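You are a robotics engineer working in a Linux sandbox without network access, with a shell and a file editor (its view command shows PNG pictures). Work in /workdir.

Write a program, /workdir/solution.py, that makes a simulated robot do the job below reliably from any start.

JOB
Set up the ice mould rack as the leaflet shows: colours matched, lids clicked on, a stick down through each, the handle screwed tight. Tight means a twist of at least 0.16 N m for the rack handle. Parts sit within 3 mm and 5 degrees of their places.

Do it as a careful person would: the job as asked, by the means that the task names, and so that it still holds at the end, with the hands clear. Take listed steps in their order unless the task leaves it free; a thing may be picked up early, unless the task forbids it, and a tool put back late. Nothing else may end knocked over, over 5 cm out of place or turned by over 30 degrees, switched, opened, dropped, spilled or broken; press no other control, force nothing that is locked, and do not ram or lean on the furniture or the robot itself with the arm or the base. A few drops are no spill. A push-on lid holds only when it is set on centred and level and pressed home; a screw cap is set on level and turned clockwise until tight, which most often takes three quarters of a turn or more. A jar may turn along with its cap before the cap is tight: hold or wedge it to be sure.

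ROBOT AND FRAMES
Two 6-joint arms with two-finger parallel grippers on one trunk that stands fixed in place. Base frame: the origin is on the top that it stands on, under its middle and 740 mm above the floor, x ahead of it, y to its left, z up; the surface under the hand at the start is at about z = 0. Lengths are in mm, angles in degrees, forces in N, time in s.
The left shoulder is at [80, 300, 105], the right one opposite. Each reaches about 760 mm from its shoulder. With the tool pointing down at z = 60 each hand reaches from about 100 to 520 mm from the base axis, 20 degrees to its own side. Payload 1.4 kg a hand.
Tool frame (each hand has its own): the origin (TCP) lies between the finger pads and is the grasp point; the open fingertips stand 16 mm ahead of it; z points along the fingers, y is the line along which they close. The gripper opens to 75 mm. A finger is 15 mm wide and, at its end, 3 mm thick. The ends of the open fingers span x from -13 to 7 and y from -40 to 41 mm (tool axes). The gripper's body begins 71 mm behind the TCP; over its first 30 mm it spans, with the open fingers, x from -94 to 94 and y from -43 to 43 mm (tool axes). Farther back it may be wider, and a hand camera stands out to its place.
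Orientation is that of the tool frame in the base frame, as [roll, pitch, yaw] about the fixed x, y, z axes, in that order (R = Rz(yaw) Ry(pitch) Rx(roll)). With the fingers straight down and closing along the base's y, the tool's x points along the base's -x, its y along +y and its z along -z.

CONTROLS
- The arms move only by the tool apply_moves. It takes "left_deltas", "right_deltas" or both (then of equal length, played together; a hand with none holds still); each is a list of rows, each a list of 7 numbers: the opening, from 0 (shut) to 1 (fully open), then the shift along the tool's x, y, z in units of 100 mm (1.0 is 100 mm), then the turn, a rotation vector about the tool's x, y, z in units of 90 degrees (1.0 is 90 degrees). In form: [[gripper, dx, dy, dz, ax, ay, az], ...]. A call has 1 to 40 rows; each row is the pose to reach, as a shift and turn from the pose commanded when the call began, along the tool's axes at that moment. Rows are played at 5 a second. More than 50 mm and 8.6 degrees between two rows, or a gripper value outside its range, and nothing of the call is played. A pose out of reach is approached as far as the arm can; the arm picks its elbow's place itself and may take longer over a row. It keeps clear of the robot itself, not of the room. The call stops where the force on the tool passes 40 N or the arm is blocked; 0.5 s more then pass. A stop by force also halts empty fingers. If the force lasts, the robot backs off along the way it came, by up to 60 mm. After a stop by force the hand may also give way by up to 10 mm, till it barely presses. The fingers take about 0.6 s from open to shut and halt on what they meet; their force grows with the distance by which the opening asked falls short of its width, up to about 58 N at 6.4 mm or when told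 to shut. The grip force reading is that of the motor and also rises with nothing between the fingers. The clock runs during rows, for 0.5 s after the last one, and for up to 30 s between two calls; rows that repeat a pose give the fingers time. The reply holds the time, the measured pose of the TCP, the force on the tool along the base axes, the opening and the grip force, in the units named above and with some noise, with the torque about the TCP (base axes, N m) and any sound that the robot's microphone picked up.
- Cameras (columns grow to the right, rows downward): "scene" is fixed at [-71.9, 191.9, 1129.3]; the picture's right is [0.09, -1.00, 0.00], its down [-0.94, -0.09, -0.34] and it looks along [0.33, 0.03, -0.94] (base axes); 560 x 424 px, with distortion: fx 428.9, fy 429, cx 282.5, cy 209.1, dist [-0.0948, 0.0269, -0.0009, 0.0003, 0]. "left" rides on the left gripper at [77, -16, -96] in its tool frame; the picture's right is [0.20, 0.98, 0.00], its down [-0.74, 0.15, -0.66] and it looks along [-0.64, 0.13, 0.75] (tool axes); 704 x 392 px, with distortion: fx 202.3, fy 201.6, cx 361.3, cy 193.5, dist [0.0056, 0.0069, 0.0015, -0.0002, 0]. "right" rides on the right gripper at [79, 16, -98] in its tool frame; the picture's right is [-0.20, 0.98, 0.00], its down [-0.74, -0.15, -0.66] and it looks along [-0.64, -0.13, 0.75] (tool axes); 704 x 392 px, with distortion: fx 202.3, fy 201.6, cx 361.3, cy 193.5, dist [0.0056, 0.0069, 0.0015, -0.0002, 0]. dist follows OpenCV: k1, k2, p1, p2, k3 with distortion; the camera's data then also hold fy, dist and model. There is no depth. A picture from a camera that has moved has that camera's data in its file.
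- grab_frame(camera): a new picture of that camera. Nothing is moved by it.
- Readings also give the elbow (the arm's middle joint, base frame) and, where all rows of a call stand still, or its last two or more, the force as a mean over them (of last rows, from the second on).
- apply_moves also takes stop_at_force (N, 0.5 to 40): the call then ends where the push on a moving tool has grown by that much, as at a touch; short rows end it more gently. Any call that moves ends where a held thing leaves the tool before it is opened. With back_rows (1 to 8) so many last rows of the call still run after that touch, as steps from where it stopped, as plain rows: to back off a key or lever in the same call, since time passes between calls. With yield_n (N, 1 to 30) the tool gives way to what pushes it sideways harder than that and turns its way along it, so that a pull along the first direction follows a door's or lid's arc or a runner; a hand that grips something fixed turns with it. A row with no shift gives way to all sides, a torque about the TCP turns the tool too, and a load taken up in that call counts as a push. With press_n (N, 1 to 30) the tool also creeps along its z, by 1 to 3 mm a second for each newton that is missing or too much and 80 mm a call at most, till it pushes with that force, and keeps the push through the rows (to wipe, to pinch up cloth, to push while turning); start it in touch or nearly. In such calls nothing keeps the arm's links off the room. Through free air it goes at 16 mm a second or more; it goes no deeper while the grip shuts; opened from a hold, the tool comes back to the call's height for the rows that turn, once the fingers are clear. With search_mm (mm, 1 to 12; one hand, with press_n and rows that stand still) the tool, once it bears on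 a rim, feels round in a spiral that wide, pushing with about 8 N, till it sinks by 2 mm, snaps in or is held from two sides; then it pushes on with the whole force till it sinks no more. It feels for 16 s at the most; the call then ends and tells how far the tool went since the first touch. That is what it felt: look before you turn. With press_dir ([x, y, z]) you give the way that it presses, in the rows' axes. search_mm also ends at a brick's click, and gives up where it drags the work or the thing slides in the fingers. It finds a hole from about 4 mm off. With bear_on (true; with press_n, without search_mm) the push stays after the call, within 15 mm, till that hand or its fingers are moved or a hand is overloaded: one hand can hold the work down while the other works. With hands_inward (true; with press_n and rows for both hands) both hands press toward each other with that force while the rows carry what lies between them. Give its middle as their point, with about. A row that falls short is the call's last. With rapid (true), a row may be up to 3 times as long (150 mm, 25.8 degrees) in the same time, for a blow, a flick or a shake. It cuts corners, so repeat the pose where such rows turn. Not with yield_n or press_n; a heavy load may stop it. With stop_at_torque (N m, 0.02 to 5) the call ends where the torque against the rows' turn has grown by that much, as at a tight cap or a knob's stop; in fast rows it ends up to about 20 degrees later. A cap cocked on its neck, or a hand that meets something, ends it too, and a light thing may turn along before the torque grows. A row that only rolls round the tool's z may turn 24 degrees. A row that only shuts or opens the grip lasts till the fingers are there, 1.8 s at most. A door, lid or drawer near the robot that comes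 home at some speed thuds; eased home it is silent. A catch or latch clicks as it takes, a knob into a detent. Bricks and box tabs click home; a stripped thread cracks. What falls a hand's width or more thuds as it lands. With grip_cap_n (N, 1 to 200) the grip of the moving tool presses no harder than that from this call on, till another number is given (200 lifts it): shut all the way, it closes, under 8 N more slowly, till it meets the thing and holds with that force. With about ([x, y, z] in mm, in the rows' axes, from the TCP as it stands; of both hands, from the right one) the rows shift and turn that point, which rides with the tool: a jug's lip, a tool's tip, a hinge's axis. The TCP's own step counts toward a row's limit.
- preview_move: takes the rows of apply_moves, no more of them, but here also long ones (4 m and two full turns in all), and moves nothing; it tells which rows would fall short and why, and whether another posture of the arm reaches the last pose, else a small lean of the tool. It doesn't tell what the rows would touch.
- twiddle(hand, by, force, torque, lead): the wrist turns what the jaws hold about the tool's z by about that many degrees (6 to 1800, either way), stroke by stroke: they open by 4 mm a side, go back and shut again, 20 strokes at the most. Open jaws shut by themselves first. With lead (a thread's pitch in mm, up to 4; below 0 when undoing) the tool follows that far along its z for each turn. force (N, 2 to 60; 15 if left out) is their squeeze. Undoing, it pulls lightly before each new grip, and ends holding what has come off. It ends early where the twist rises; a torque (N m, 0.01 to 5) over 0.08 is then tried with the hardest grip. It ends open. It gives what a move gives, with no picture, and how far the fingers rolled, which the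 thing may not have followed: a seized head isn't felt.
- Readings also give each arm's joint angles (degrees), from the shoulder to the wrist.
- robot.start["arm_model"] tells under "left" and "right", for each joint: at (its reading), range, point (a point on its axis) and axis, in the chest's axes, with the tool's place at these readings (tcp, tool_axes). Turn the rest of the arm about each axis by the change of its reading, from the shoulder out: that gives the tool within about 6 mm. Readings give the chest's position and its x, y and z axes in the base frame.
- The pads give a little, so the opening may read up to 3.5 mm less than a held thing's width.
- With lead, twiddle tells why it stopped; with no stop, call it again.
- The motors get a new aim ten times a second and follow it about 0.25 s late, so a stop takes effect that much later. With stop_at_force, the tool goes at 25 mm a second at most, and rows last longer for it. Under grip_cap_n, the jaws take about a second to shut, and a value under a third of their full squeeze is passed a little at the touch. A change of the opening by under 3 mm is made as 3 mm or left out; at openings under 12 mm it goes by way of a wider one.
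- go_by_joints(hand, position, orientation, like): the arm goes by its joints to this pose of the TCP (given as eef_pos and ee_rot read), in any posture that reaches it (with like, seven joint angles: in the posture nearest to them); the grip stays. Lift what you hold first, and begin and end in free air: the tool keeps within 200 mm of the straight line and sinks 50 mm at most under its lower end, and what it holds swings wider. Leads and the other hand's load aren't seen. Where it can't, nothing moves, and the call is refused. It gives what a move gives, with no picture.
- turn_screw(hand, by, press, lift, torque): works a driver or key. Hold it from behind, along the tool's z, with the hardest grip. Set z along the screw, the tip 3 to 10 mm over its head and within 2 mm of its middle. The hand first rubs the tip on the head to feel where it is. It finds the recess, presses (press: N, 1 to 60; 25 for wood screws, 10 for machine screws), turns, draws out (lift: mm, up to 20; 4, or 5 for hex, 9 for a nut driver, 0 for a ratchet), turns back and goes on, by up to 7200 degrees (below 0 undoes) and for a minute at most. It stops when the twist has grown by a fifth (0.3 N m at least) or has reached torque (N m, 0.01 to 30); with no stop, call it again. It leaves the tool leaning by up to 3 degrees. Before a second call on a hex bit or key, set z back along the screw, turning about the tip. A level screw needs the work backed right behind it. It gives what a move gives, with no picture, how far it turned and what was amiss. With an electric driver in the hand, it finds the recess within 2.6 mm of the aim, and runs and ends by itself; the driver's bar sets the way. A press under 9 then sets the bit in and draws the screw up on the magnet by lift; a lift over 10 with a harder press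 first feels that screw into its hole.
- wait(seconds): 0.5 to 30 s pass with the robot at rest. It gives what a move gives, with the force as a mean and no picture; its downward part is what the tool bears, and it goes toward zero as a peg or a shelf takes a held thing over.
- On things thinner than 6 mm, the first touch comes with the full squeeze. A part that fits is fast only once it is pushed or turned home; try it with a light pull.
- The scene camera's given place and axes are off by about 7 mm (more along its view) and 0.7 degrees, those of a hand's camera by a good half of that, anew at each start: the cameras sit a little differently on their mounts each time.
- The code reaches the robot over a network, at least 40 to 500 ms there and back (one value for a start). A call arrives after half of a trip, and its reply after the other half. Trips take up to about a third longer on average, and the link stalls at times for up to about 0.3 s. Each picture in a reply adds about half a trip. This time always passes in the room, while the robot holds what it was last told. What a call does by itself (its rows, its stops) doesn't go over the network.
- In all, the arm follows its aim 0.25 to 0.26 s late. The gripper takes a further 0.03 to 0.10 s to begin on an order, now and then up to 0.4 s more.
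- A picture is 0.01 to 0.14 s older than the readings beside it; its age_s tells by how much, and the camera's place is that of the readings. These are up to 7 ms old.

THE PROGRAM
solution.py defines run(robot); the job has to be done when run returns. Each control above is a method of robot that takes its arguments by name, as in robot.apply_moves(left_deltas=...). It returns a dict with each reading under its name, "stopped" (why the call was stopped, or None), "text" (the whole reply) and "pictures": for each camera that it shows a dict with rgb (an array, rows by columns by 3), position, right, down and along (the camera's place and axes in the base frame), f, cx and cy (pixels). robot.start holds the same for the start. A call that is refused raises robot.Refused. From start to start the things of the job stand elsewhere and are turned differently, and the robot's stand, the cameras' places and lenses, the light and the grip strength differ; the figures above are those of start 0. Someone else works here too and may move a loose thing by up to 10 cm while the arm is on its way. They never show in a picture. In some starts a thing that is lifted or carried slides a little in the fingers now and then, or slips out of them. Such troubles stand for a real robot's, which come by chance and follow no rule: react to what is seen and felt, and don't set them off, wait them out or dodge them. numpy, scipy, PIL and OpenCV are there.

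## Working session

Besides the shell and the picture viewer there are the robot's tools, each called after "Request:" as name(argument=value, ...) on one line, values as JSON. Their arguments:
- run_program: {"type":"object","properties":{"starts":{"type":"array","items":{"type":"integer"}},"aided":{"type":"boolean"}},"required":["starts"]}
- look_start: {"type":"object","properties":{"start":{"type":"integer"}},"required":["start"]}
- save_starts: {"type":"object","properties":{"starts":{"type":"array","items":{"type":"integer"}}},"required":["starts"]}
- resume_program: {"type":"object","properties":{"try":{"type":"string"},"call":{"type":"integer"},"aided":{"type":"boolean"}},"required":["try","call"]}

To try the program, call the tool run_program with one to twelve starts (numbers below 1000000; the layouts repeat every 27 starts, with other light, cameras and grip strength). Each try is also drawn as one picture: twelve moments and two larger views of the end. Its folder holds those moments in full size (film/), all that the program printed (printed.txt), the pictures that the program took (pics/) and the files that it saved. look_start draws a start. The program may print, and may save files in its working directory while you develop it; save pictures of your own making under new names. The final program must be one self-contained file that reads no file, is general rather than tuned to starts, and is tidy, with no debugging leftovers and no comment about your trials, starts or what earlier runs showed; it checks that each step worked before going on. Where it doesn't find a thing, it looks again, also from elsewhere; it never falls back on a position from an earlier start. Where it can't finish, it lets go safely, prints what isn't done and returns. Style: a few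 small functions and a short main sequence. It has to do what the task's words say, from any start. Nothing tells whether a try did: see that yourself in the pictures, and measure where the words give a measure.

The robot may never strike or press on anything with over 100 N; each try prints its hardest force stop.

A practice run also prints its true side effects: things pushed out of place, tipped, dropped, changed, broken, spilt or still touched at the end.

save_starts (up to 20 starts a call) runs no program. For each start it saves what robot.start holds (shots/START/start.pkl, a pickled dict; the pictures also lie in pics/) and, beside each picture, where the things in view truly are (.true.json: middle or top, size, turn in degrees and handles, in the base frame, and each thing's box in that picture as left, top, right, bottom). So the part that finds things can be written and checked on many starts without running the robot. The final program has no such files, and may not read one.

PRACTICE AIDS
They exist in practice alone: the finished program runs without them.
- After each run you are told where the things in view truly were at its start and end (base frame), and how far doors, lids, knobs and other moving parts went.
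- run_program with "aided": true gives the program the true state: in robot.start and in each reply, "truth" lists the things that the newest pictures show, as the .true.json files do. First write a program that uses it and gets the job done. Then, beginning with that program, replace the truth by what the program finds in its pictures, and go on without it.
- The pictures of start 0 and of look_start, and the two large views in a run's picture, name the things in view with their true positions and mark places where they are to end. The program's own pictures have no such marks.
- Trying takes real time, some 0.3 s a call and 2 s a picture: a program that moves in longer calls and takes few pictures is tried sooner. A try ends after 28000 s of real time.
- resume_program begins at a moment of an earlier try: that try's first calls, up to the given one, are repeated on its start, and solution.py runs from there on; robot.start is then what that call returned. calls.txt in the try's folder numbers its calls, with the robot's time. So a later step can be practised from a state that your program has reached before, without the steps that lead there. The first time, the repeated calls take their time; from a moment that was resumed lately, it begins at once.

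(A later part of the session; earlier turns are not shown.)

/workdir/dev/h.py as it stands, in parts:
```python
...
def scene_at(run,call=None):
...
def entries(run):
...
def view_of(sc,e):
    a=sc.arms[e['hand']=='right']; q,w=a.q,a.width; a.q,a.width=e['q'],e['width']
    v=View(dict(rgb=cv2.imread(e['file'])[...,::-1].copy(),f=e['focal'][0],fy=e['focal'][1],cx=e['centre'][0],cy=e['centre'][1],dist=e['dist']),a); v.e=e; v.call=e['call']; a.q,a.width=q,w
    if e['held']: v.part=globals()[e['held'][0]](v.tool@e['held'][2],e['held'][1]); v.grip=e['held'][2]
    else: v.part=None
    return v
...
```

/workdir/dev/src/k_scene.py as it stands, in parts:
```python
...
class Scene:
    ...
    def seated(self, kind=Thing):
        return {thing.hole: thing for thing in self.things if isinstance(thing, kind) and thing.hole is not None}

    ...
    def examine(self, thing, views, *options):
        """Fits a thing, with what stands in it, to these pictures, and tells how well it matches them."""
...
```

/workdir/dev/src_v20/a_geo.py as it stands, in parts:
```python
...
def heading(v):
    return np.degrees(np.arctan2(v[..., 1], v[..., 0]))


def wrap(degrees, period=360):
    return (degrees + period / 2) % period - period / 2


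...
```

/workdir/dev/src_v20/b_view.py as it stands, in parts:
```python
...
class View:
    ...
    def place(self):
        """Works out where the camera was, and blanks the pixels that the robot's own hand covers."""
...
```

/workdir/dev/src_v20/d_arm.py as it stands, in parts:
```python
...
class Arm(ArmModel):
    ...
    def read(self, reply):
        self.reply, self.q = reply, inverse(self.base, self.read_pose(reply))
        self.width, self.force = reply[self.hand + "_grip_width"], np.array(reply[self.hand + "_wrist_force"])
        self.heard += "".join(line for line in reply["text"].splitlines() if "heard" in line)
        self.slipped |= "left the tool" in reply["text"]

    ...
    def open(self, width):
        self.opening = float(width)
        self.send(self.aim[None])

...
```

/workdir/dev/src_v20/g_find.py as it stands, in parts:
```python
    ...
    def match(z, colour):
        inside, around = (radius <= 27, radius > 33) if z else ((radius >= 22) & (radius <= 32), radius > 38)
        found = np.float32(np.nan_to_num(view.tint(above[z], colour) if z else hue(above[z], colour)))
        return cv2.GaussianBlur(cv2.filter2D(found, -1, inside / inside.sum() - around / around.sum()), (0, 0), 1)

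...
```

```bash
cd /workdir/runs; for s in 288 293 294 286; do echo == $s; grep "shut 1[0-9]\|shut 2[01]\|PLACED.*lid\|TROUBLE\|PLACED.*stick\|eased" 055_start$s/out.txt | cut -c1-130; done
```

```text
== 288
[271 418 48] shut 11.60 11.50 [ 0.9  1.7 -0.7 -0.6 -0.1  0.1] [-0.6  0.3  1.7]
[287 437 48] eased [ 2.5  1.5 -2.5 -0.3  0.2 -0.2] [-0.7 -1.2 -1.9]
[292 442 48] PLACED purple lid 1 [-0.1  0.9  0.9  0.2 -0.1  0. ] 0.88 
[302 459 50] shut 11.30 11.50 [ 0.9 -0.4 -1.3  0.2 -0.2 -0. ] [1.3 0.  3.5]
[317 474 50] eased [ 0.8 -1.3 -3.7 -0.3  0.4  0.3] [-1.2  0.8 -1.6]
[322 479 50] PLACED green lid 5 [ 0.2 -0.7  2.   0.5 -0.   0. ] 0.88 
[333 494 51] shut 11.30 11.50 [-1.1  0.7 -1.1  0.   0.   0.3] [ 0.6 -1.5  1.4]
[352 519 52] eased [ 0.9 -2.  -3.5 -0.1  0.1  0.1] [-0.1 -0.4 -1.8]
[357 523 52] PLACED purple lid 0 [-1.   1.2  0.7  0.1 -0.6 -0. ] 0.88 
[370 544 53] shut 11.60 11.50 [-2.   1.2 -2.4 -0.6  0.1  0.3] [-0.1  0.   2.7]
[385 560 53] eased [-1.2 -1.7 -2.5  0.1  0.  -0.3] [ 1.4  0.5 -0.9]
[390 565 53] PLACED orange lid 3 [-1.   0.4  1.8  0.7 -0.5  0. ] 0.73 
[401 586 54] shut 11.60 11.50 [-0.1  0.6  1.2 -0.5 -0.2 -0.1] [ 0.1 -2.3  0. ]
[416 607 55] eased [-0.1  0.9 -5.  -0.1 -0.  -0.3] [-2.1 -0.9 -1.5]
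[421 611 55] PLACED green lid 4 [ 0.  -0.3  2.6  0.1  0.1 -0. ] 0.67 
[432 627 55] shut 11.60 11.50 [ 3.1  1.1 -0.3 -0.5  0.4  0. ] [-1.3  0.4  2.4]
[449 647 56] eased [-0.5 -0.4 -3.   0.3  0.   0.1] [-1.   0.5 -2.1]
[454 651 56] PLACED orange lid 2 [-1.2 -0.2 -0.  -0.3 -0.2 -0. ] 0.93 
[486 690 58] PLACED stick 2 [-0.1  0.2 -0.  -0.1 -0.   0. ] 1.00 
[523 740 60] PLACED stick 1 [ 0.3  0.6  0.   0.4 -0.2 -0. ] 1.00 
[554 782 61] PLACED stick 5 [-0.2  0.6  0.   0.1  0.  -0. ] 1.00 
[589 824 63] PLACED stick 3 [ 0.3  0.   0.   0.  -0.2  0. ] 1.00 
[623 870 65] PLACED stick 0 [ 0.1  0.3  0.   0.1 -0.   0. ] 1.00 
[656 913 66] PLACED stick 4 [-0.   0.2  0.   0.3  0.1 -0. ] 1.00 
== 293
[253 386 45] shut 11.40 11.50 [-0.2  0.6 -2.4 -0.1 -0.2 -0.3] [0.2 0.7 1.2]
[268 402 45] eased [ 1.5  0.1 -3.1  0.3  0.1  0.2] [-0.8 -0.4 -1.7]
[273 407 45] PLACED orange lid 2 [ 0.4 -0.6  1.   0.1 -0.1  0. ] 0.80 
[281 424 47] shut 11.70 11.50 [-0.6  0.5 -0.7 -0.1  0.1 -0.1] [-1.1  0.3  4.7]
[295 439 47] eased [-0.4 -1.8 -2.5  0.3  0.3  0.3] [ 1.7 -1.  -1.3]
[300 444 47] PLACED green lid 4 [-1.4  1.   1.6  0.5 -0.1  0. ] 0.85 
[311 460 49] shut 18.60 20 [ 1.   0.5  0.4 -0.3  0.1  0. ] [-0.6  0.   0.8]
[328 481 49] eased [ 1.3  1.4 -4.6  0.2 -0.2 -0. ] [-1.3  0.8 -1.1]
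[333 485 49] PLACED orange lid 3 [ 1.5  0.3  0.5  0.3 -0.1  0. ] 0.71 
[340 498 50] shut 11.40 11.50 [-0.9  1.2 -2.9 -0.2  0.1 -0.1] [ 1.3 -2.7  1. ]
[355 516 50] eased [ 0.1 -0.8 -3.5  0.2  0.3  0.1] [-1.2  0.6 -2.1]
[360 521 50] PLACED green lid 5 [ 0.2 -0.   1.8  0.5  0.4 -0. ] 0.89 
[370 534 51] shut 11.40 11.50 [-1.2 -0.2 -2.6 -0.3 -0.3  0.1] [-0.6  1.6  0.7]
[387 558 52] eased [-0.1 -0.2 -4.6  0.   0.1  0. ] [ 1.6  0.1 -1.3]
[392 563 52] PLACED purple lid 1 [-0.9  1.1  1.5  0.   0.  -0. ] 0.88 
[405 595 60] TROUBLE there is no place to look from
[425 639 68] shut 11.40 11.50 [-1.1 -0.3  0.2 -0.   0.3 -0.3] [-3.3 -1.3  0.3]
[446 676 73] shut 11.40 11.50 [-0.4  1.  -2.9 -0.2 -0.2  0. ] [-0.1  1.1  1.2]
[462 697 73] eased [ 1.6  0.9 -2.7 -0.4  0.2  0.2] [ 2.5  1.2 -0.4]
[467 701 73] PLACED purple lid 0 [ 0.7  0.9  0.6  0.1  0.4 -0. ] 0.87 
[500 742 76] PLACED stick 0 [ 0.3 -0.5  0.  -0.4 -0.2 -0. ] 1.00 
[534 791 78] PLACED stick 1 [ 0.5  1.2 -0.  -0.   0.   0. ] 1.00 
[568 836 79] PLACED stick 5 [-0.1  0.3  0.   0.2  0.1  0. ] 1.00 
[603 878 82] PLACED stick 3 [ 0.4  0.  -0.  -0.   0.  -0. ] 0.91 
[635 919 83] PLACED stick 2 [ 0.  -0.1 -0.   0.6  0.2  0. ] 1.00 
[668 963 84] PLACED stick 4 [ 0.2 -1.1  0.  -0.1 -0.  -0. ] 1.00 
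== 294
[273 497 59] shut 11.60 11.50 [-1.6  4.4  1.1 -1.   0.2 -0.4] [0.  0.1 5.6]
[291 523 59] eased [ 2.8 -0.2 -3.1  0.2 -0.1 -0.1] [-0.3  0.  -2.4]
[296 529 59] PLACED green lid 4 [ 0.2  0.6  0.9 -0.4  0.4  0. ] 0.86 
[306 545 60] shut 11.60 11.50 [-1.5  1.2 -1.9 -0.1  0.1  0.4] [ 0.5 -1.3  2.6]
[323 569 61] eased [-0.2 -1.7 -4.6 -0.   0.2  0.3] [ 0.  -0.3 -1.3]
[328 575 61] PLACED orange lid 3 [ 0.2 -0.2  1.5  0.5 -0.3  0. ] 0.86 
[339 593 62] shut 11.60 11.50 [-1.1  0.7 -1.6 -0.2  0.1  0.1] [ 2.1 -2.5  2.2]
[358 624 63] eased [-0.2  1.4 -3.4  0.   0.4  0. ] [ 0.  -0.2 -1.7]
[363 630 63] PLACED purple lid 1 [-1.   0.3  1.6 -0.3  0.2  0. ] 0.87 
[374 659 64] shut 18.60 20 [ 1.1  1.4 -0.1  0.   0.4  0.1] [ 0.6 -1.   0.5]
[390 684 64] eased [-1.8 -1.2 -0.8 -0.3 -0.3  0. ] [-2.2  0.7 -2.6]
[395 689 64] PLACED green lid 5 [-1.2 -0.2  0.3  0.6  0.2 -0. ] 0.84 
[406 710 65] shut 11.60 11.50 [-1.8  0.2 -1.  -0.1 -0.2 -0.3] [-0.2 -2.3  0.3]
[422 736 66] eased [-0.   1.1 -1.8 -0.3 -0.2  0.3] [ 0.6  0.9 -1.8]
[427 742 66] PLACED purple lid 0 [-0.1 -0.4  0.9 -0.3  0.3  0. ] 0.92 
[436 761 66] shut 11.60 11.50 [-0.6 -0.3 -1.7  0.1 -0.2  0.4] [0.3 1.  1.7]
[452 784 67] eased [-1.5  0.2 -3.9  0.   0.  -0.1] [ 1.4 -0.1  0.2]
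[457 789 67] PLACED orange lid 2 [-1.6 -0.7  0.9  0.3 -0.1 -0. ] 0.82 
[492 848 70] PLACED stick 0 [ 0.1  0.5 -0.   0.  -0.   0. ] 1.00 
[524 900 72] PLACED stick 2 [ 0.2 -0.8 -0.   0.3  0.1 -0. ] 1.00 
[556 952 74] PLACED stick 3 [ 0.2 -0.4 -0.   0.2  0.1 -0. ] 1.00 
[589 1001 76] PLACED stick 1 [ 0.1  0.   0.   0.  -0.2  0. ] 1.00 
[622 1053 78] PLACED stick 5 [ 0.1 -0.7  0.  -0.2 -0.   0. ] 1.00 
[660 1113 79] PLACED stick 4 [ 0.1 -0.5 -0.   0.2  0.  -0. ] 1.00 
[664 1126 79] TROUBLE the way is out of reach
[668 1133 80] TROUBLE the way is out of reach
== 286
[287 481 61] shut 11.70 11.50 [-0.   0.9 -0.8 -0.1 -0.   0.1] [0.3 1.2 5.1]
[301 499 61] eased [ 3.7 -0.6 -3.1  0.2  0.2 -0. ] [-0.8 -1.3 -1.6]
[306 504 61] PLACED green lid 5 [ 1.7 -0.7  1.7  0.3  0.6 -0. ] 0.82 
[311 511 62] TROUBLE the orange lid is not where it was
[322 531 63] shut 11.30 11.50 [ 0.3 -0.3 -0.7  0.1  0.3 -0.2] [ 2.5 -2.6  3.3]
[340 556 64] eased [-1.2  1.2 -3.5  0.1 -0.   0.2] [ 2.8 -0.2 -0.4]
[345 561 64] PLACED green lid 4 [ 0.5 -1.7  0.8  0.5 -0.   0. ] 0.90 
[356 583 65] TROUBLE the orange lid seemed to be gone
[364 598 66] shut 11.30 11.50 [-0.8  0.9 -1.   0.1 -0.2  0.3] [-0.2 -0.4  2.6]
[379 622 66] eased [-0.5  0.5 -1.6  0.   0.2  0.2] [-2.3 -0.5 -2.3]
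[384 627 66] PLACED purple lid 1 [-0.5  0.   0.3 -0.2 -0.1  0. ] 0.85 
[393 644 67] shut 12.10 11.50 [ 1.3  1.2  0.3 -0.6  0.3  0. ] [-0.3  0.9  3.9]
[408 664 68] eased [-1.5 -1.7 -1.7  0.2  0.1 -0. ] [-0.4  0.6 -0.7]
[413 669 68] PLACED orange lid 2 [-2.1 -0.  -0.4 -0.   0.  -0. ] 0.92 
[422 685 68] shut 18.70 20 [ 0.2 -1.3 -1.9  0.   0.3 -0.3] [-1.1  1.9  0.9]
[442 716 69] eased [-0.5 -0.2  0.4  0.1 -0.1 -0.1] [-1.5  0.  -0.9]
[447 721 69] PLACED purple lid 0 [-1.1  0.1  0.  -0.  -0.2  0. ] 0.89 
[458 742 71] shut 11.30 11.50 [ 0.2  1.  -2.6  0.1  0.2 -0.4] [-2.6 -1.   0.5]
[477 781 76] shut 11.30 11.50 [ 0.1 -0.7 -1.2  0.3  0.1 -0.3] [ 0.5 -0.8  3.2]
[492 800 76] eased [ 1.4  2.2 -3.3  0.  -0.   0.1] [ 1.4 -1.6 -0.7]
[497 805 76] PLACED orange lid 3 [ 0.  -2.4  0.7  0.5 -0.4  0. ] 0.79 
[526 855 79] PLACED stick 5 [-0.  -0.2 -0.   0.2 -0.   0. ] 1.00 
[541 886 80] TROUBLE the stick has jammed in its holder
[578 940 82] PLACED stick 4 [-0.7 -0.1 -0.   0.  -0.2  0. ] 1.00 
[609 980 84] PLACED stick 0 [ 1.3  0.2 -0.   0.  -0.1  0. ] 1.00 
[642 1028 86] PLACED stick 1 [-0.3 -0.  -0.   0.  -0.2  0. ] 1.00 
[669 1075 87] TROUBLE the stick did not go in
[698 1114 88] TROUBLE the stick did not go in
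[714 1138 88] TROUBLE the stick did not go in
[728 1159 89] TROUBLE the stick did not go in
[751 1190 90] PLACED stick 3 [-0.1 -1.1 -0.   0.2 -0.   0. ] 1.00 
[775 1232 91] TROUBLE the stick did not go in
[808 1269 92] PLACED stick 2 [ 1.7  0.3 -0.  -0.   0.2 -0. ] 1.00 
[818 1294 100] TROUBLE stopped in row 16 (left hand): the held thing left the tool; the commanded pose is now the measured one
```

```bash
cd /workdir/dev; cat h.py; cat x_dev.py src/x_dev.py 2>/dev/null | head -150; cat src/k_scene.py
```

```text
"""offline harness"""
import pickle,sys,glob,json,time,os
for f in sorted(glob.glob('/workdir/dev/src/[a-w]_*.py')): exec(compile(open(f).read(),f,'exec'))
np.set_printoptions(precision=2,suppress=True,linewidth=200)
def read_pose(o,h):
    r,p,y=o[h+'_ee_rot']; return pose(spin(Z,y)@spin(Y,p)@spin(X,r),o[h+'_eef_pos'])
def load(run):
    d=pickle.load(open(f'/workdir/runs/{run}/log.pkl','rb')); st=d['start']; arms={}
    for h in ('left','right'):
        a=ArmModel([60,300 if h=='left' else -300,105],read_pose(st,h),inv(read_pose(st,h))@camera_pose(st['pictures'][h])); a.hand=h; a.casts=[]; a.wood=np.ones(1); arms[h]=a
    views=[]
    for e in d['log']:
        a=arms[e['cam']]; a.q=inverse(a.base,e['T']); a.width=e['grip']; v=View(e['pic'],a); v.tag=e['tag']; v.e=e; views.append(v)
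    return st,arms,views
def show(ims,out='/workdir/dev/a.png',cols=2,sc=1,flip=False):
    ims=[cv2.resize(np.ascontiguousarray(i[::-1,::-1] if flip else i),None,fx=sc,fy=sc,interpolation=cv2.INTER_CUBIC if sc>1 else cv2.INTER_AREA) for i in ims]
    H=max(i.shape[0] for i in ims);W=max(i.shape[1] for i in ims); o=np.zeros((-(-len(ims)//cols)*H,cols*W,3),np.uint8)
    for k,i in enumerate(ims): o[k//cols*H:k//cols*H+i.shape[0],k%cols*W:k%cols*W+i.shape[1]]=i
    cv2.imwrite(out,o[...,::-1])
def big(v,sc): return cv2.resize(v.pixels[...,:3].copy(),None,fx=sc,fy=sc,interpolation=cv2.INTER_CUBIC)
def dots(im,uv,c=(255,255,0),sc=1,r=0):
    for p in np.reshape(uv,(-1,2)):
        if np.isfinite(p).all() and abs(p).max()<5000: cv2.circle(im,tuple(np.int32(np.round((p+.5)*sc-.5)).tolist()),r,c,-1)
RUNS7=[f'007_start{s}' for s in (1,2,3,6,8,11,14,15,16,17,21,24)]
def truth(s):
    out={}
    for f in glob.glob(f'/workdir/shots/{s}/pics/*.true.json'):
        for t in json.load(open(f))['things']: out[(t['name'],tuple(t['centre']))]=t
    return list(out.values())
def loaded(run):
    st,arms,V=load(run); E,rack=pickle.load(open(f'/workdir/runs/{run}/cal.pkl','rb'))
    for h,a in arms.items(): a.errors=E[h]
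    for v in V: v.place()
    return st,arms,V,rack
def state(run):
    d=pickle.load(open(f'/workdir/runs/{run}/state.pkl','rb')); arms={}
    for h in ('left','right'):
        a=Arm.__new__(Arm); a.held=None; a.__dict__.update(d['arms'][h]); arms[h]=a
    files=[f for f in sorted(glob.glob(f'/workdir/runs/{run}/pics/*.png'),key=lambda f:int(os.path.basename(f).split('_')[0])) if 'scene' not in f and not os.path.basename(f).startswith('000')]
    files=files[len(files)-len(d['views']):]; V=[]
    for e,f in zip(d['views'],files):
        a=arms[e['hand']]; assert e['hand'] in f; q,w=a.q,a.width; a.q,a.width=e['q'],e['width']
        v=View(dict(rgb=cv2.imread(f)[...,::-1].copy(),f=e['focal'][0],fy=e['focal'][1],cx=e['centre'][0],cy=e['centre'][1],dist=e['dist']),a); v.e=e; v.call=e['call']; V.append(v); a.q,a.width=q,w
    return d,arms,V
def log(*a): pass
def truths(*a): return ''
import copy as _copy
def scene_at(run,call=None):
    cps=sorted(int(os.path.basename(f)[2:-4]) for f in glob.glob(f'/workdir/runs/{run}/cp*.pkl')); c=cps[-1] if call is None else max([cps[0]]+[k for k in cps if k<=call])
    class Loader(pickle.Unpickler):
        def persistent_load(s,k): return None if k=='robot' else globals()[k]
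    sc=Loader(open(f'/workdir/runs/{run}/cp{c}.pkl','rb')).load(); tb=sc.table
    tb.points=tb.CORNER+tb.CELL*grid(*map(range,(*tb.SIZE,tb.LEVELS))); tb.forget(Obstacles(MAST))
    [sc.__dict__.setdefault(k, 0) for k in ('sweeps', 'drawn', 'daring')]
    for t in sc.things: t.__dict__.setdefault('looks', 0); t.__dict__.setdefault('misses', 0)
    for a in sc.arms: a.__dict__.setdefault('squeeze', 20); a.__dict__.setdefault('slipped', False); a.__dict__.setdefault('casts', [])
    if run in RECAL:
        for a in sc.arms: a.errors=RECAL[run][a.hand].copy()
    return sc
RECAL=pickle.load(open('/workdir/dev/recal.pkl','rb'))
def calls_of(run,pat):
    return [int(l[1:].split()[0]) for l in open(f'/workdir/runs/{run}/out.txt') if l.startswith('[') and pat in l]
def before(run,call):
    sc=scene_at(run,call-1); return sc,view_of(sc,[e for e in entries(run) if e['call']<=call][-1])
def entries(run):
    out=[]
    with open(f'/workdir/runs/{run}/views.pkl','rb') as f:
        while True:
            try: out.append(pickle.load(f))
            except EOFError: break
    files=[f for f in sorted(glob.glob(f'/workdir/runs/{run}/pics/*.png'),key=lambda f:int(os.path.basename(f).split('_')[0])) if 'scene' not in f and not os.path.basename(f).startswith('000')]
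    files=files[len(files)-len(out):]
    for e,f in zip(out,files): assert e['hand'] in f; e['file']=f
    return out
def view_of(sc,e):
    a=sc.arms[e['hand']=='right']; q,w=a.q,a.width; a.q,a.width=e['q'],e['width']
    v=View(dict(rgb=cv2.imread(e['file'])[...,::-1].copy(),f=e['focal'][0],fy=e['focal'][1],cx=e['centre'][0],cy=e['centre'][1],dist=e['dist']),a); v.e=e; v.call=e['call']; a.q,a.width=q,w
    if e['held']: v.part=globals()[e['held'][0]](v.tool@e['held'][2],e['held'][1]); v.grip=e['held'][2]
    else: v.part=None
    return v
def views_at(run,*calls):
    sc=scene_at(run,calls[0]); return sc,[view_of(sc,e) for e in entries(run) if e['call'] in calls]
def overlay(v,things,sc=3,box=None,marks=True):
    im=big(v,sc)
    for t in things:
        for m,step in t.edges(v,t.place,3):
            if not len(m): continue
            hid=t.hidden(v,apply(t.place,m[:,:3])); dots(im,v.project(apply(t.place,m[~hid,:3])),(0,255,255),sc,1)
            if marks: dots(im,m[(step>9)&~hid,3:5],(255,0,0),sc,1)
    if box is not None:
        c=np.nan_to_num(v.project(box[0]),nan=200); w,h=box[1:]; x=int(np.clip(c[0]-w/2,0,704-w)); y=int(np.clip(c[1]-h/2,0,392-h)); im=im[y*sc:(y+h)*sc,x*sc:(x+w)*sc]
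    return im


# ---- development hooks
import pickle, time, os, traceback, io
OUT = open('out.txt', 'w')
np.set_printoptions(precision=1, suppress=True, linewidth=220)
MOVES = open('moves.txt', 'w'); VIEWS = []; TRUTH = [None]
CALLS = [0]; T0 = time.time(); CLOCK = [0]
def log(*a): print(f'[{CALLS[0]} {CLOCK[0]:.0f} {time.process_time():.0f}]', *[f'{x:.2f}' if isinstance(x, (float, np.floating)) else x for x in a], file=OUT, flush=True)
class Spy:
    def __init__(s, robot): s.robot = robot; s.start = robot.start; s.Refused = robot.Refused
    def __getattr__(s, name):
        f = getattr(s.robot, name)
        def call(**kw):
            o = f(**kw); CALLS[0] += 1; CLOCK[0] = o.get('clock', CLOCK[0])
            if name == 'apply_moves':
                h = 'left' if 'left_deltas' in kw else 'right'
                print(CALLS[0], h[0], len(kw[h + '_deltas']), np.array(o[h + '_eef_pos']), 'q', np.array(o[h + '_joint angles']), 'F', np.array(o[h + '_wrist_force']), 'w', o[h + '_grip_width'], file=MOVES, flush=True)
            if 'truth' in o: TRUTH[0] = o['truth']
            extra = [l for l in o['text'].split('\n') if l and not l.startswith(('left_', 'right_', 'clock', 'chest')) and 'joints allow' not in l and 'stops so far' not in l]
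            if name != 'grab_frame' and 'every row' not in o['text'] and (extra or o.get('stopped')): log('   >>', name, o.get('stopped'), ' | '.join(extra)[:400])
            return o
        return call
_look = Arm.look
def look(self):
    v = _look(self); v.call = CALLS[0]
    e = dict(hand=self.hand, call=CALLS[0], q=v.q, width=v.width, focal=v.focal, centre=v.centre, dist=v.dist, errors=self.errors.copy(),
             held=None if self.held is None else (type(self.held).__name__, self.held.colour, self.grip.copy()))
    with open('views.pkl', 'ab') as f: pickle.dump(e, f)
    return v
Arm.look = look
CLASSES = dict(Arm=Arm, Scene=Scene, Table=Table, Mould=Mould, Lid=Lid, Stick=Stick, Handle=Handle, Rack=Rack, Holder=Holder, Obstacles=Obstacles)
class Saver(pickle.Pickler):
    def persistent_id(s, o):
        if isinstance(o, Spy): return 'robot'
        if isinstance(o, type) and o.__name__ in CLASSES: return o.__name__
def truths(point, within=30):
    T = TRUTH[0]
    if T is None: return ''
    T = T['things'] if isinstance(T, dict) else T
    return ' | '.join(f"{t['name'].split()[-1]} {t['centre']} y{t.get('yaw')} t{t.get('tilt')}" for t in T if 'centre' in t and np.hypot(*(np.array(t['centre'][:2]) - point[:2])) < within).replace('.0', '')
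def checkpoint(scene):
    if scene.table is None: return
    for t in scene.things: t.others = None
    tb = scene.table; keep = tb.points, tb.field, [a.reply for a in scene.arms], [a.wood for a in scene.arms]; tb.points = tb.field = None
    for a in scene.arms: a.reply = None; a.wood = a.wood[-2000:]
    with open(f'cp{CALLS[0]}.pkl', 'wb') as f: Saver(f, 2).dump(scene)
    tb.points, tb.field = keep[:2]
    for a, r, w in zip(scene.arms, *keep[2:]): a.reply = r; a.wood = w
def restore(robot, run, call):
    class Loader(pickle.Unpickler):
        def persistent_load(s, k): return robot if k == 'robot' else CLASSES[k]
    scene = Loader(open(f'/workdir/runs/{run}/cp{call}.pkl', 'rb')).load(); tb = scene.table
    tb.points = tb.CORNER + tb.CELL * grid(*map(range, (*tb.SIZE, tb.LEVELS))); tb.forget(Obstacles(MAST)); CALLS[0] = call
    [scene.__dict__.setdefault(k, 0) for k in ('sweeps', 'drawn', 'daring')]; scene.__dict__.setdefault('askew', {})
    for t in scene.things: t.__dict__.setdefault('looks', 0); t.__dict__.setdefault('misses', 0)
    for a in scene.arms: a.__dict__.setdefault('squeeze', 20); a.__dict__.setdefault('slipped', False); a.__dict__.setdefault('casts', [])
    recal = pickle.load(open('/workdir/dev/recal.pkl', 'rb'))
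    if run in recal:
        for a in scene.arms: a.errors = recal[run][a.hand].copy()
    if robot:
        for a in scene.arms: a.read(robot.start)
    return scene
def brief(scene):
    for a in scene.workers: log(a.hand, a.errors)
    log('rack', scene.rack.place[:2, 3], heading(scene.rack.place[:3, 0]), 'holder', scene.holder.place[:2, 3], heading(scene.holder.place[:3, 0]))
    log(' | '.join(f'{p} {p.middle.round().astype(int)} t{p.tilt:.0f} {p.score:.2f}' for p in scene.loose((Mould, Lid, Handle))))
def trouble_text():
    import sys
    e = sys.exc_info()[1]
    return str(e) if isinstance(e, Trouble) else 'CRASH ' + traceback.format_exc()


# ---------------------------------------------------------------- the scene

JOB = {Mould: 6, Lid: 6, Stick: 6, Handle: 1}
SURE = 0.55
TIGHT = 0.42  # the twist as read, in N m, that leaves the handle well over its 0.16 N m in spite of the joints' friction
UNSEEN = [(shift(0, 0, 0), (900, 1200, 0, 0, 0, 126)), (shift(600, 0, 0), (110, 1200, 0, 0, 0, 400))]


class Scene:
    """What is known of the arms and of the things on the table."""

    def __init__(self, robot):
        self.arms = [Arm(robot, "left"), Arm(robot, "right")]
        self.workers = []  # the arms whose errors are known
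        self.fixed, self.things = MAST + UNSEEN, []
        self.table = self.rack = self.holder = None
        self.doubted = []  # the places of the parts that have been looked for again
        self.sweeps = self.drawn = 0  # how often all the table has been looked over again; how far the rack has been drawn aside
        self.daring = 0  # how much less room than usual a grasp may have
        self.askew = {}  # the holes of the full rack whose moulds lean, each with the shift of its stick's tip

    def other(self, arm):
        return self.arms[arm is self.arms[0]]

    def nearest_arm(self, point):
        return min(self.workers, key=lambda arm: np.linalg.norm(point - arm.base))

    def loose(self, kinds=tuple(JOB)):
        return [thing for thing in self.things if isinstance(thing, kinds) and thing.hole is None]

    def seated(self, kind=Thing):
        return {thing.hole: thing for thing in self.things if isinstance(thing, kind) and thing.hole is not None}

    def due(self):
        """The kind of part that the leaflet asks for next, or None."""
        return next((kind for kind, count in JOB.items() if len(self.seated(kind)) < count), None)

    def free_holes(self, part):
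        return [hole for hole in part.holes() if hole not in self.seated(type(part))]

    def when_due(self, part):
        """The scene with all in the rack that comes before this part."""
        later = copy(self)
        later.things = list(self.things)
        for kind in list(JOB)[:list(JOB).index(type(part))]:
            later.things += [self.rack.holding(kind, hole) for hole in range(6) if hole not in self.seated(kind)]
        return later

    def solids(self, *without):
        return self.fixed + [solid for thing in self.things if thing not in without for solid in thing.solids()]

    def obstacles(self, arm, *without):
        """What this arm has to keep clear of while the other one rests."""
        return Obstacles(self.solids(arm.held, *without) + self.other(arm).solids(), self.table)

    def park(self, arm):
        if abs(arm.q - arm.rest).max() > 3:
            arm.travel(arm.tool_at(arm.rest), self.obstacles(arm))

    def go(self, arm, T):
        self.park(self.other(arm))
        arm.travel(T, self.obstacles(arm))

    def look_at(self, arm, point, R, distance=85, part=None):
        if part is not None:
            part.others = Obstacles(self.solids(part))
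        for T in viewpoints(arm, point, R, self.obstacles(arm), distance, part)[:9:2]:
            with suppress(NoWay):
                self.go(arm, T)
                return arm.look()
        raise NoWay("there is no place to look from")

    def views_from(self, arm, tools):
        """Pictures from those of these tool poses that can be reached."""
        views = []
        for T in tools:
            with suppress(Trouble):
                self.go(arm, T)
                views.append(arm.look())
        return views

    def look_round(self, arm, point):
        """Pictures of a point's surroundings from high above, with the hand turned three ways."""
        if not arm.held:
            arm.shut(10)
        views = []
        for roll in (-80, 0, 80):
            with suppress(Trouble):
                views.append(self.look_at(arm, np.r_[point[:2], 40], leaning(heading(point - arm.base), 12, roll), 150))
        return views

    def contents(self, thing):
        """The parts that stand in the rack or in the holder."""
        if thing is self.holder:
            return [stick for stick in self.loose(Stick) if all(stick is not arm.held for arm in self.arms)]
        return [part for part in self.things if part.hole is not None and thing is self.rack]

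    def move(self, thing, place):
        for part in self.contents(thing):
            part.place = place @ inv(thing.place) @ part.place
        thing.place = place

    def examine(self, thing, views, *options):
        """Fits a thing, with what stands in it, to these pictures, and tells how well it matches them."""
        riders, fitted = [part for part in self.contents(thing) if isinstance(part, thing.shown_by)], copy(thing)
        for one in (thing, *riders):
            one.others = Obstacles(self.solids(one))
        fitted.others, fitted.riders = thing.others, [(part, inv(thing.place) @ part.place) for part in riders]
        fitted.refit(views, *options)
        self.move(thing, fitted.place)
        return fitted.likeness(views) or 0

    def update_parts(self, views, colours, near=None):
        """Replaces the loose parts of these colours by those that the pictures show, near one point or everywhere."""
        def within(point):
            return near is None or np.linalg.norm((point - near)[:2]) < 150
        former = [thing for thing in self.loose() if thing.colour in colours and within(thing.middle)]
        self.things = [thing for thing in self.things if thing not in former]
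        racked = Obstacles(self.rack.solids())
        found = find_parts(views, colours, self.solids(), lambda spot: within(spot) and racked.distance(spot, 9) > 0)
        for part in former:
            for other in found:
                if type(other) is type(part) and np.linalg.norm(part.middle - other.middle) < 15:
                    other.looks, other.failures = part.looks, part.failures
            missed = part.score > SURE and all(np.linalg.norm(part.middle - other.middle) > 38 for other in found)
            if missed and (near is None or np.linalg.norm(part.middle - near) > 38):
                part.score, part.checked = SURE, False
                found.append(part)
        self.things += found
        self.table.forget(Obstacles(MAST + [solid for thing in self.things if thing.score > SURE for solid in thing.solids()]))

    def update_holder(self, views):
        """Finds the holder, where it was or elsewhere, and the slots of the sticks that are left in it."""
        def fit(place, slots):
            self.holder.place = place
            for stick, slot in zip(sticks, slots):
                stick.place, stick.score, stick.checked = place @ shift(slot * X), 1.0, False
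            return self.examine(self.holder, nearest_views(views, self.holder.middle, 4))
        sticks = self.contents(self.holder)
        former = self.holder.place, [apply(inv(self.holder.place), stick.middle)[0] for stick in sticks]
        old, new = fit(*former), fit(*search_holder(views, len(sticks)))
        log('holder', old, former[0][:2, 3], new, self.holder.place[:2, 3], heading(self.holder.place[:3, 0]), [int(stick.middle[1]) for stick in sticks])
        if old > new + 0.15:
            fit(*former)
```

```bash
cd /workdir/dev; sed -n 1,193p src/f_things.py
```

```text
# ---------------------------------------------------------------- the things of the job

KNOB = 105.0  # how far the middle of the handle's knob is from its foot


class Thing:
    """Something whose shape is known. Its own origin is the middle of its foot, and z runs up through it."""

    centre, fewest = 0.0, 20  # the height of its middle; the fewest points of its edges that show it well
    oriented, home_grasps = False, None  # whether orient has been at work; the grasps that it goes home in, if they differ
    slip = [3, 0.7, 2, 1, 3, 1]  # how far it may be from where it is thought to be in the fingers, along and about the tool's axes
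    patience = np.inf  # how often it may miss its place before it is set down for a new grip
    doubts = ()  # after how many misses its length is felt
    tilts = [0]  # how it may lean as it is put in, if the arm cannot hold it upright there
    pieces = ()  # the corners of its convex pieces
    riders = ()  # the parts that help to show it, each with its pose in this thing's axes

    def __init__(self, place, colour=None):
        self.place, self.colour = place, colour
        self.hole = None  # where in the rack it has been put
        self.others = None  # the obstacles that may hide it
        self.score, self.checked = 1.0, False  # how sure it is, and whether it has been seen from near by
        self.failures, self.looks = [], 0  # the tool poses that have not got it home; how often it has been looked for
        self.misses = 0  # how often it has not gone in since it was taken

    def __str__(self):
        return COLOURS[self.colour] + type(self).__name__.lower()

    @classmethod
    def lying(cls, colour, middle, yaw=0.0, tilt=0.0):
        """One that has its middle here and leans by tilt toward yaw."""
        return cls(pose(spin(Z, yaw) @ spin(Y, tilt), middle) @ shift(0, 0, -cls.centre), colour)

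    @property
    def middle(self):
        return apply(self.place, self.centre * Z)

    @property
    def tilt(self):
        return tilt_of(self.place)

    def solids(self):
        return [(self.place, solid) for solid in self.bulk]

    def hidden(self, view, points):
        return np.zeros(len(points), bool) if self.others is None else self.others.hide(points, view.eye)

    def marks(self, view, place, reach):
        """Marks on its edges if it had this pose, and how many points of these are in view."""
        marks, step = (np.concatenate(column) for column in zip(*self.edges(view, place, reach)))
        step[self.hidden(view, apply(place, marks[:, :3]))] = np.nan
        marks, count = marks[step > 9], np.isfinite(step).sum()
        for part, seat in self.riders:
            more, seen = part.marks(view, place @ seat, reach)
            marks, count = np.r_[marks, np.c_[apply(seat, more[:, :3]), more[:, 3:]]], count + seen
        return marks, count

    def refit(self, views, spread=None, reaches=(8, 5, 3, 2), pivot=None, floor=-2):
        """Moves its edges onto those in the pictures, not under the floor. The spread is for a shift and a turn in the pivot's axes."""
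        pivot = shift(self.middle) if pivot is None else pivot
        x, relative = np.zeros(6), inv(pivot) @ self.place
        for reach in reaches:
            marks = [(view, found) for view in views if len(found := self.marks(view, self.place, reach)[0]) >= 4]
            if marks:
                x = solve(lambda x: np.concatenate([misses(view, found, nudged(pivot, x) @ relative) for view, found in marks]),
                          self.freedom() if spread is None else spread, reach / 2, x, 2)
                self.place = nudged(pivot, x) @ relative
        sunk = min([0] + [apply(self.place, corners)[:, 2].min() - floor for corners in self.pieces])
        if sunk < 0 and views:
            ray = self.middle - views[0].eye
            self.place = shift(-sunk * ray / min(ray[2], -30)) @ self.place

    def agreement(self, view):
        """The share of its visible edges that the picture has, when it may be shifted a little."""
        marks, count = self.marks(view, self.place, 3)
        off = misses(view, marks, self.place) - grid(*[np.arange(-2, 2.1, 0.5)] * 2).reshape(-1, 2) @ marks[:, 5:].T
        return ramp(abs(off) - 0.3 * view.scale(self.middle), 1.3, 0.5).sum(1).max() / max(count, self.fewest)

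    def likeness(self, views):
        """How well the pictures that show its place agree that it is there, from 0 to 1; None if none does."""
        scores = [ramp(colouring, 0, 0.7) * self.agreement(view) for view in views if (colouring := self.colouring(view)) is not None]
        return np.mean(sorted(scores)[len(scores) // 3:]) if scores else None

    def colouring(self, view):
        """How well its colours fit those in the picture; None if too little of it is in view."""
        return 1.0

    def orient(self, view):
        """Makes out what only a picture from near by shows."""

    def goes_home(self, grip, width):
        """Whether it can be put in its place with this grip."""
        return True

    def search(self, view, places):
        self.place = max(places, key=lambda place: self.support(view, place))

    def support(self, view, place):
        """How much more of its silhouette would lie on steps in the picture than not, in pixels."""
        _, uv, normal = self.silhouette(view, place, 90)
        lengths = np.linalg.norm(uv - np.roll(uv, 1, 0), axis=1)
        uv = uv + grid((-1.5, 0, 1.5), [0])
        steps = np.linalg.norm(view.colours(uv + 1.2 * normal) - view.colours(uv - 1.2 * normal), axis=-1)
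        return np.nansum((ramp(steps, 6, 22) - 0.5) * np.minimum(lengths, np.roll(lengths, -1)), 1).max()

    def silhouette(self, view, place, count):
        """The outlines of its convex pieces, without what lies within another piece."""
        pieces = [outline(view, place, corners, count // (2 if n else 1)) for n, corners in enumerate(self.pieces)]
        points, uv, normal = (np.vstack(column) for column in zip(*pieces))
        keep = np.ones(len(uv), bool)
        for _, rim, out in pieces:
            if len(rim) and len(pieces) > 1:
                keep &= (uv @ out.T - (rim * out).sum(1)).max(1) > -0.5
        return points[keep], uv[keep], normal[keep]

    def tinted(self, view):
        return lambda rgb: np.dstack([rgb, 120 * view.tint(rgb, self.colour)])


class Plastic(Thing):
    """A mould or a lid."""

    def holes(self):
        return np.flatnonzero(Rack.hole_colours == self.colour)

    def edges(self, view, place, reach):
        """Steps along its rim, and along its silhouette except where the rim or the rack's colour would mislead."""
        radius, height, sign = self.rim
        eye = unit(apply(inv(place), view.eye) - height * Z)
        all_round = sign < 0 and reach <= 3 and eye[2] > 0.25
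        points, uv, normal = self.silhouette(view, place, 64)
        marks, step = edge_marks(view, points, uv, normal, reach, self.tinted(view) if reach > 2 else None)
        if self.hole is not None:
            step[view.tint(view.colours(uv + normal * (reach + 1)), self.colour) > 0.4] = np.nan
        yield marks, np.where(all_round & (points[:, 2] > height - 8), np.nan, step)
        points, uv, normal = outline(view, place, circle(radius, height, 64), 48)
        keep = all_round | (eye[2] > 0.25) & (points @ unit(eye * (1, 1, 0)) > 0.3 * radius)
        marks, step = edge_marks(view, points[keep], uv[keep], normal[keep], reach, brightness, sign)
        yield marks, 1.7 * step

    def colouring(self, view):
        """How much more its inside has its colour than its surroundings do."""
        points, uv, normal = outline(view, self.place, self.pieces[0][::2], 24)
        seen = ~self.hidden(view, apply(self.place, points))
        if seen.sum() < 8:
            return None
        inward = (uv[seen].mean(0) - uv[seen]) * np.array([0.2, 0.55])[:, None, None]
        *inside, around = view.tint(view.colours(uv[seen] + np.r_[inward, [normal[seen] * (1.5 + 2 * view.scale(self.middle))]]), self.colour)
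        if np.isfinite(inside).sum() < 16:
            return None
        return np.nanmean(inside) - (self.hole is None) * np.nansum(around) / max(np.isfinite(around).sum(), 1)


class Mould(Plastic):
    centre, focus, height, rim = 37.0, 37.0, 70.0, (22.8, 70, -1)
    seat, release, rises = 6.0, 8.0, (25, 54)
    slip, patience = [3, 0.7, 2, 1.5, 3, 1.5], 1
    pieces = [np.r_[circle(17.5, -1, 64), circle(24, 70, 64)]]
    bulk = [(0, 0, 17.5, 24.5, 0, 70)]
    balls = beads((0, 0, 14, 22), (0, 0, 58, 28), count=2)
    grasps = ([Grasp(pinch(62, 6, lean), ANY_WAY, 48, 66, 10, abs(lean) / 15) for lean in range(-60, 61, 12)]
              + [Grasp(pinch(50, 10, side * lean), ANY_WAY, 45, 66, 10, lean / 15) for lean in (72, 85, 100, 115, 130) for side in (-1, 1)]
              + [Grasp(pinch(30, 14, side * lean), ANY_WAY, 41, 54, 10, 9) for lean in (75, 90, 105) for side in (-1, 1)])

    def rests(self, spot, azimuth):
        """How it can be left on a spot of the table: standing, or lying with its mouth sideways or toward the arm."""
        return [shift(spot)] + [self.lying(None, spot + 21 * Z, azimuth + yaw, 84.5).place for yaw in (95, 180, -95)]

    def freedom(self):
        return [20, 20, 4, 0.3, 0.3, 0.01] if self.tilt < 10 else [20, 20, 4, 6, 6, 12]

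    def orient(self, view):
        """Turns one that lies end for end, if it fits better so."""
        if self.tilt > 70:
            other = self.lying(self.colour, self.middle, heading(self.place[:3, 2]) + 180, 84.5)
            other.others = self.others
            other.refit([view])
            if (other.likeness([view]) or 0) > (self.likeness([view]) or 0) + 0.08:
                self.place = other.place

    def edges(self, view, place, reach):
        """Seen straight into its mouth, its floor is all that shows how it leans."""
        yield from super().edges(view, place, reach)
        eye = apply(inv(place), view.eye)
        if self.hole is None and np.hypot(*eye[:2]) < 0.25 * eye[2] and eye[2] < 230:
            points, uv, normal = outline(view, place, circle(16, 2, 64), 32)
            marks, step = edge_marks(view, points, uv, normal, reach, lambda rgb: 150 * chroma(rgb) / (rgb.max(-1) + 15), -1)
            clear = np.hypot(*(points + (eye - points) * self.height / eye[2])[:, :2].T) < 20
            yield marks, np.where(clear & (step > 9), step, np.nan)
```

```bash
cd /workdir/dev; cat > t160.py <<'EOF'
exec(open('h.py').read())
import re
for run in sys.argv[1:]:
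    E=entries(run); L=open(f'/workdir/runs/{run}/out.txt').read().splitlines()
    sc=scene_at(run); res={}
    ins=[int(l[1:].split()[0]) for l in L if ' inspect ' in l]
    if not ins: continue
    IV=[view_of(sc,e) for e in E if e['call']<=ins[0]][-3:] if 0 else [view_of(sc,e) for e in [e for e in E if e['call']<=ins[0]][-3:]]
    for hole,lid in sorted(sc.seated(Lid).items()):
        seat=lid.place; lid.oriented=True
        s=sc.examine(lid,IV,[1.5,1.5,2,1,1,6],(4,3,2,2)); y=wrap(heading(lid.place[:3,0])-heading(sc.rack.place[:3,1]),180); lid.place=seat
        res[hole]=[f'insp {wrap(y+90,180) if abs(y)>45 else y:5.1f} ({s:.2f})']
    for l in L:
        m=re.match(r'\[(\d+) .*PLACED \w+ lid (\d)',l)
        if m:
            c,hole=int(m[1]),int(m[2]); s2=scene_at(run,c+1); 
            if hole not in s2.seated(Lid): continue
            v=view_of(s2,[e for e in E if e['call']<=c][-1]); lid=s2.seated(Lid)[hole]; lid.oriented=True
            s=s2.examine(lid,[v],[1.5,1.5,2,1,1,6],(4,3,2,2)); y=wrap(heading(lid.place[:3,0])-heading(s2.rack.place[:3,1]),180)
            res[hole].append(f'conf {wrap(y+90,180) if abs(y)>45 else y:5.1f} ({s:.2f})')
    print(run, ' | '.join(f'h{h} '+' '.join(r) for h,r in res.items()))
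EOF
grep -n "def wrap" -A3 src/a_geo.py; time python3 t160.py 055_start{283,284,286,287,288,289,290,291,292,293,294} | tr '|' '\n' | sed 's/^055/\n055/' | paste -sd' ' | sed 's/055_start/\n/g' | sed 's/  */ /g'
```

```text
89:def wrap(degrees, period=360):
90-    return (degrees + period / 2) % period - period / 2
91-
92-
 
283 h0 insp 5.4 (0.90) conf -0.3 (0.76) h1 insp 0.7 (0.82) conf 0.4 (0.78) h2 insp -1.3 (0.93) conf -0.4 (0.73) h3 insp -1.1 (0.81) conf 0.3 (0.66) h4 insp -0.4 (0.88) conf 0.3 (0.68) h5 insp -1.2 (0.82) conf -0.5 (0.67) 
284 h0 insp 0.2 (0.85) conf 0.0 (0.79) h1 insp -2.8 (0.81) conf -2.0 (0.87) h2 insp -1.4 (0.86) conf -0.6 (0.83) h3 insp -5.4 (0.73) conf -1.8 (0.85) h4 insp 0.8 (0.89) conf 0.5 (0.75) h5 insp 0.4 (0.83) conf -0.0 (0.73) 
286 h0 insp -0.6 (0.91) conf 2.5 (0.82) h1 insp 0.9 (0.81) conf 0.9 (0.77) h2 insp 0.2 (0.91) conf 1.1 (0.77) h3 insp -3.4 (0.78) conf 1.4 (0.71) h4 insp 2.3 (0.87) conf -0.4 (0.72) h5 insp -0.8 (0.78) conf -0.2 (0.68) 
287 h0 insp -2.2 (0.91) conf -0.1 (0.75) h1 insp -0.9 (0.88) conf -2.6 (0.75) h2 insp 0.6 (0.90) conf 2.3 (0.74) h3 insp -1.5 (0.83) conf -2.4 (0.70) h4 insp 2.6 (0.86) conf 0.3 (0.69) h5 insp -0.5 (0.82) conf 2.2 (0.78) 
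288 h0 insp -1.5 (0.92) conf -0.9 (0.81) h1 insp -1.6 (0.80) conf -0.2 (0.80) h2 insp 0.4 (0.89) conf -1.2 (0.79) h3 insp -2.1 (0.83) conf -2.2 (0.70) h4 insp -1.0 (0.87) conf -0.1 (0.74) h5 insp -2.2 (0.78) conf -2.1 (0.81) 
289 h0 insp -1.8 (0.80) conf 2.5 (0.85) h1 insp 2.7 (0.80) conf 1.3 (0.79) h2 insp 0.5 (0.91) conf 0.3 (0.83) h3 insp 0.2 (0.75) conf 1.4 (0.72) h4 insp -1.1 (0.88) conf 0.2 (0.64) h5 insp 0.8 (0.82) conf -0.1 (0.62) 
290 h0 insp -0.6 (0.93) conf 0.4 (0.80) h1 insp 2.3 (0.78) conf 0.2 (0.79) h2 insp -0.0 (0.94) conf 1.4 (0.88) h3 insp -0.7 (0.80) conf -0.2 (0.68) h4 insp 1.3 (0.92) conf 0.0 (0.68) h5 insp -0.9 (0.80) conf 0.8 (0.74) 
291 h0 insp -1.3 (0.90) conf -2.0 (0.80) h1 insp 0.5 (0.81) conf -0.6 (0.74) h2 insp -0.6 (0.94) conf 0.3 (0.75) h3 insp -2.1 (0.81) conf 0.2 (0.70) h4 insp 1.1 (0.92) conf -0.1 (0.68) h5 insp -0.5 (0.79) conf -0.6 (0.78) 
292 h0 insp 1.5 (0.80) conf -0.7 (0.78) h1 insp 2.1 (0.81) conf -1.7 (0.72) h2 insp -0.7 (0.84) conf -0.2 (0.74) h3 insp -0.1 (0.81) conf 0.2 (0.72) h4 insp 1.0 (0.94) conf 1.9 (0.70) h5 insp -0.0 (0.78) conf 1.0 (0.88) 
293 h0 insp -0.5 (0.88) conf 0.6 (0.74) h1 insp 1.5 (0.78) conf 0.9 (0.79) h2 insp -1.9 (0.85) conf 0.9 (0.70) h3 insp 5.1 (0.74) conf 0.6 (0.71) h4 insp 2.8 (0.89) conf 1.1 (0.68) h5 insp 0.4 (0.78) conf -0.2 (0.75) 
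294 h0 insp 0.2 (0.91) conf 0.5 (0.84) h1 insp -1.7 (0.85) conf -0.2 (0.78) h2 insp -1.1 (0.90) conf 0.2 (0.86) h3 insp 0.3 (0.82) conf 0.3 (0.71) h4 insp 2.3 (0.91) conf 0.1 (0.75) h5 insp -0.5 (0.82) conf 0.8 (0.77)
real	0m11.517s
user	0m10.844s
sys	0m0.458s
```

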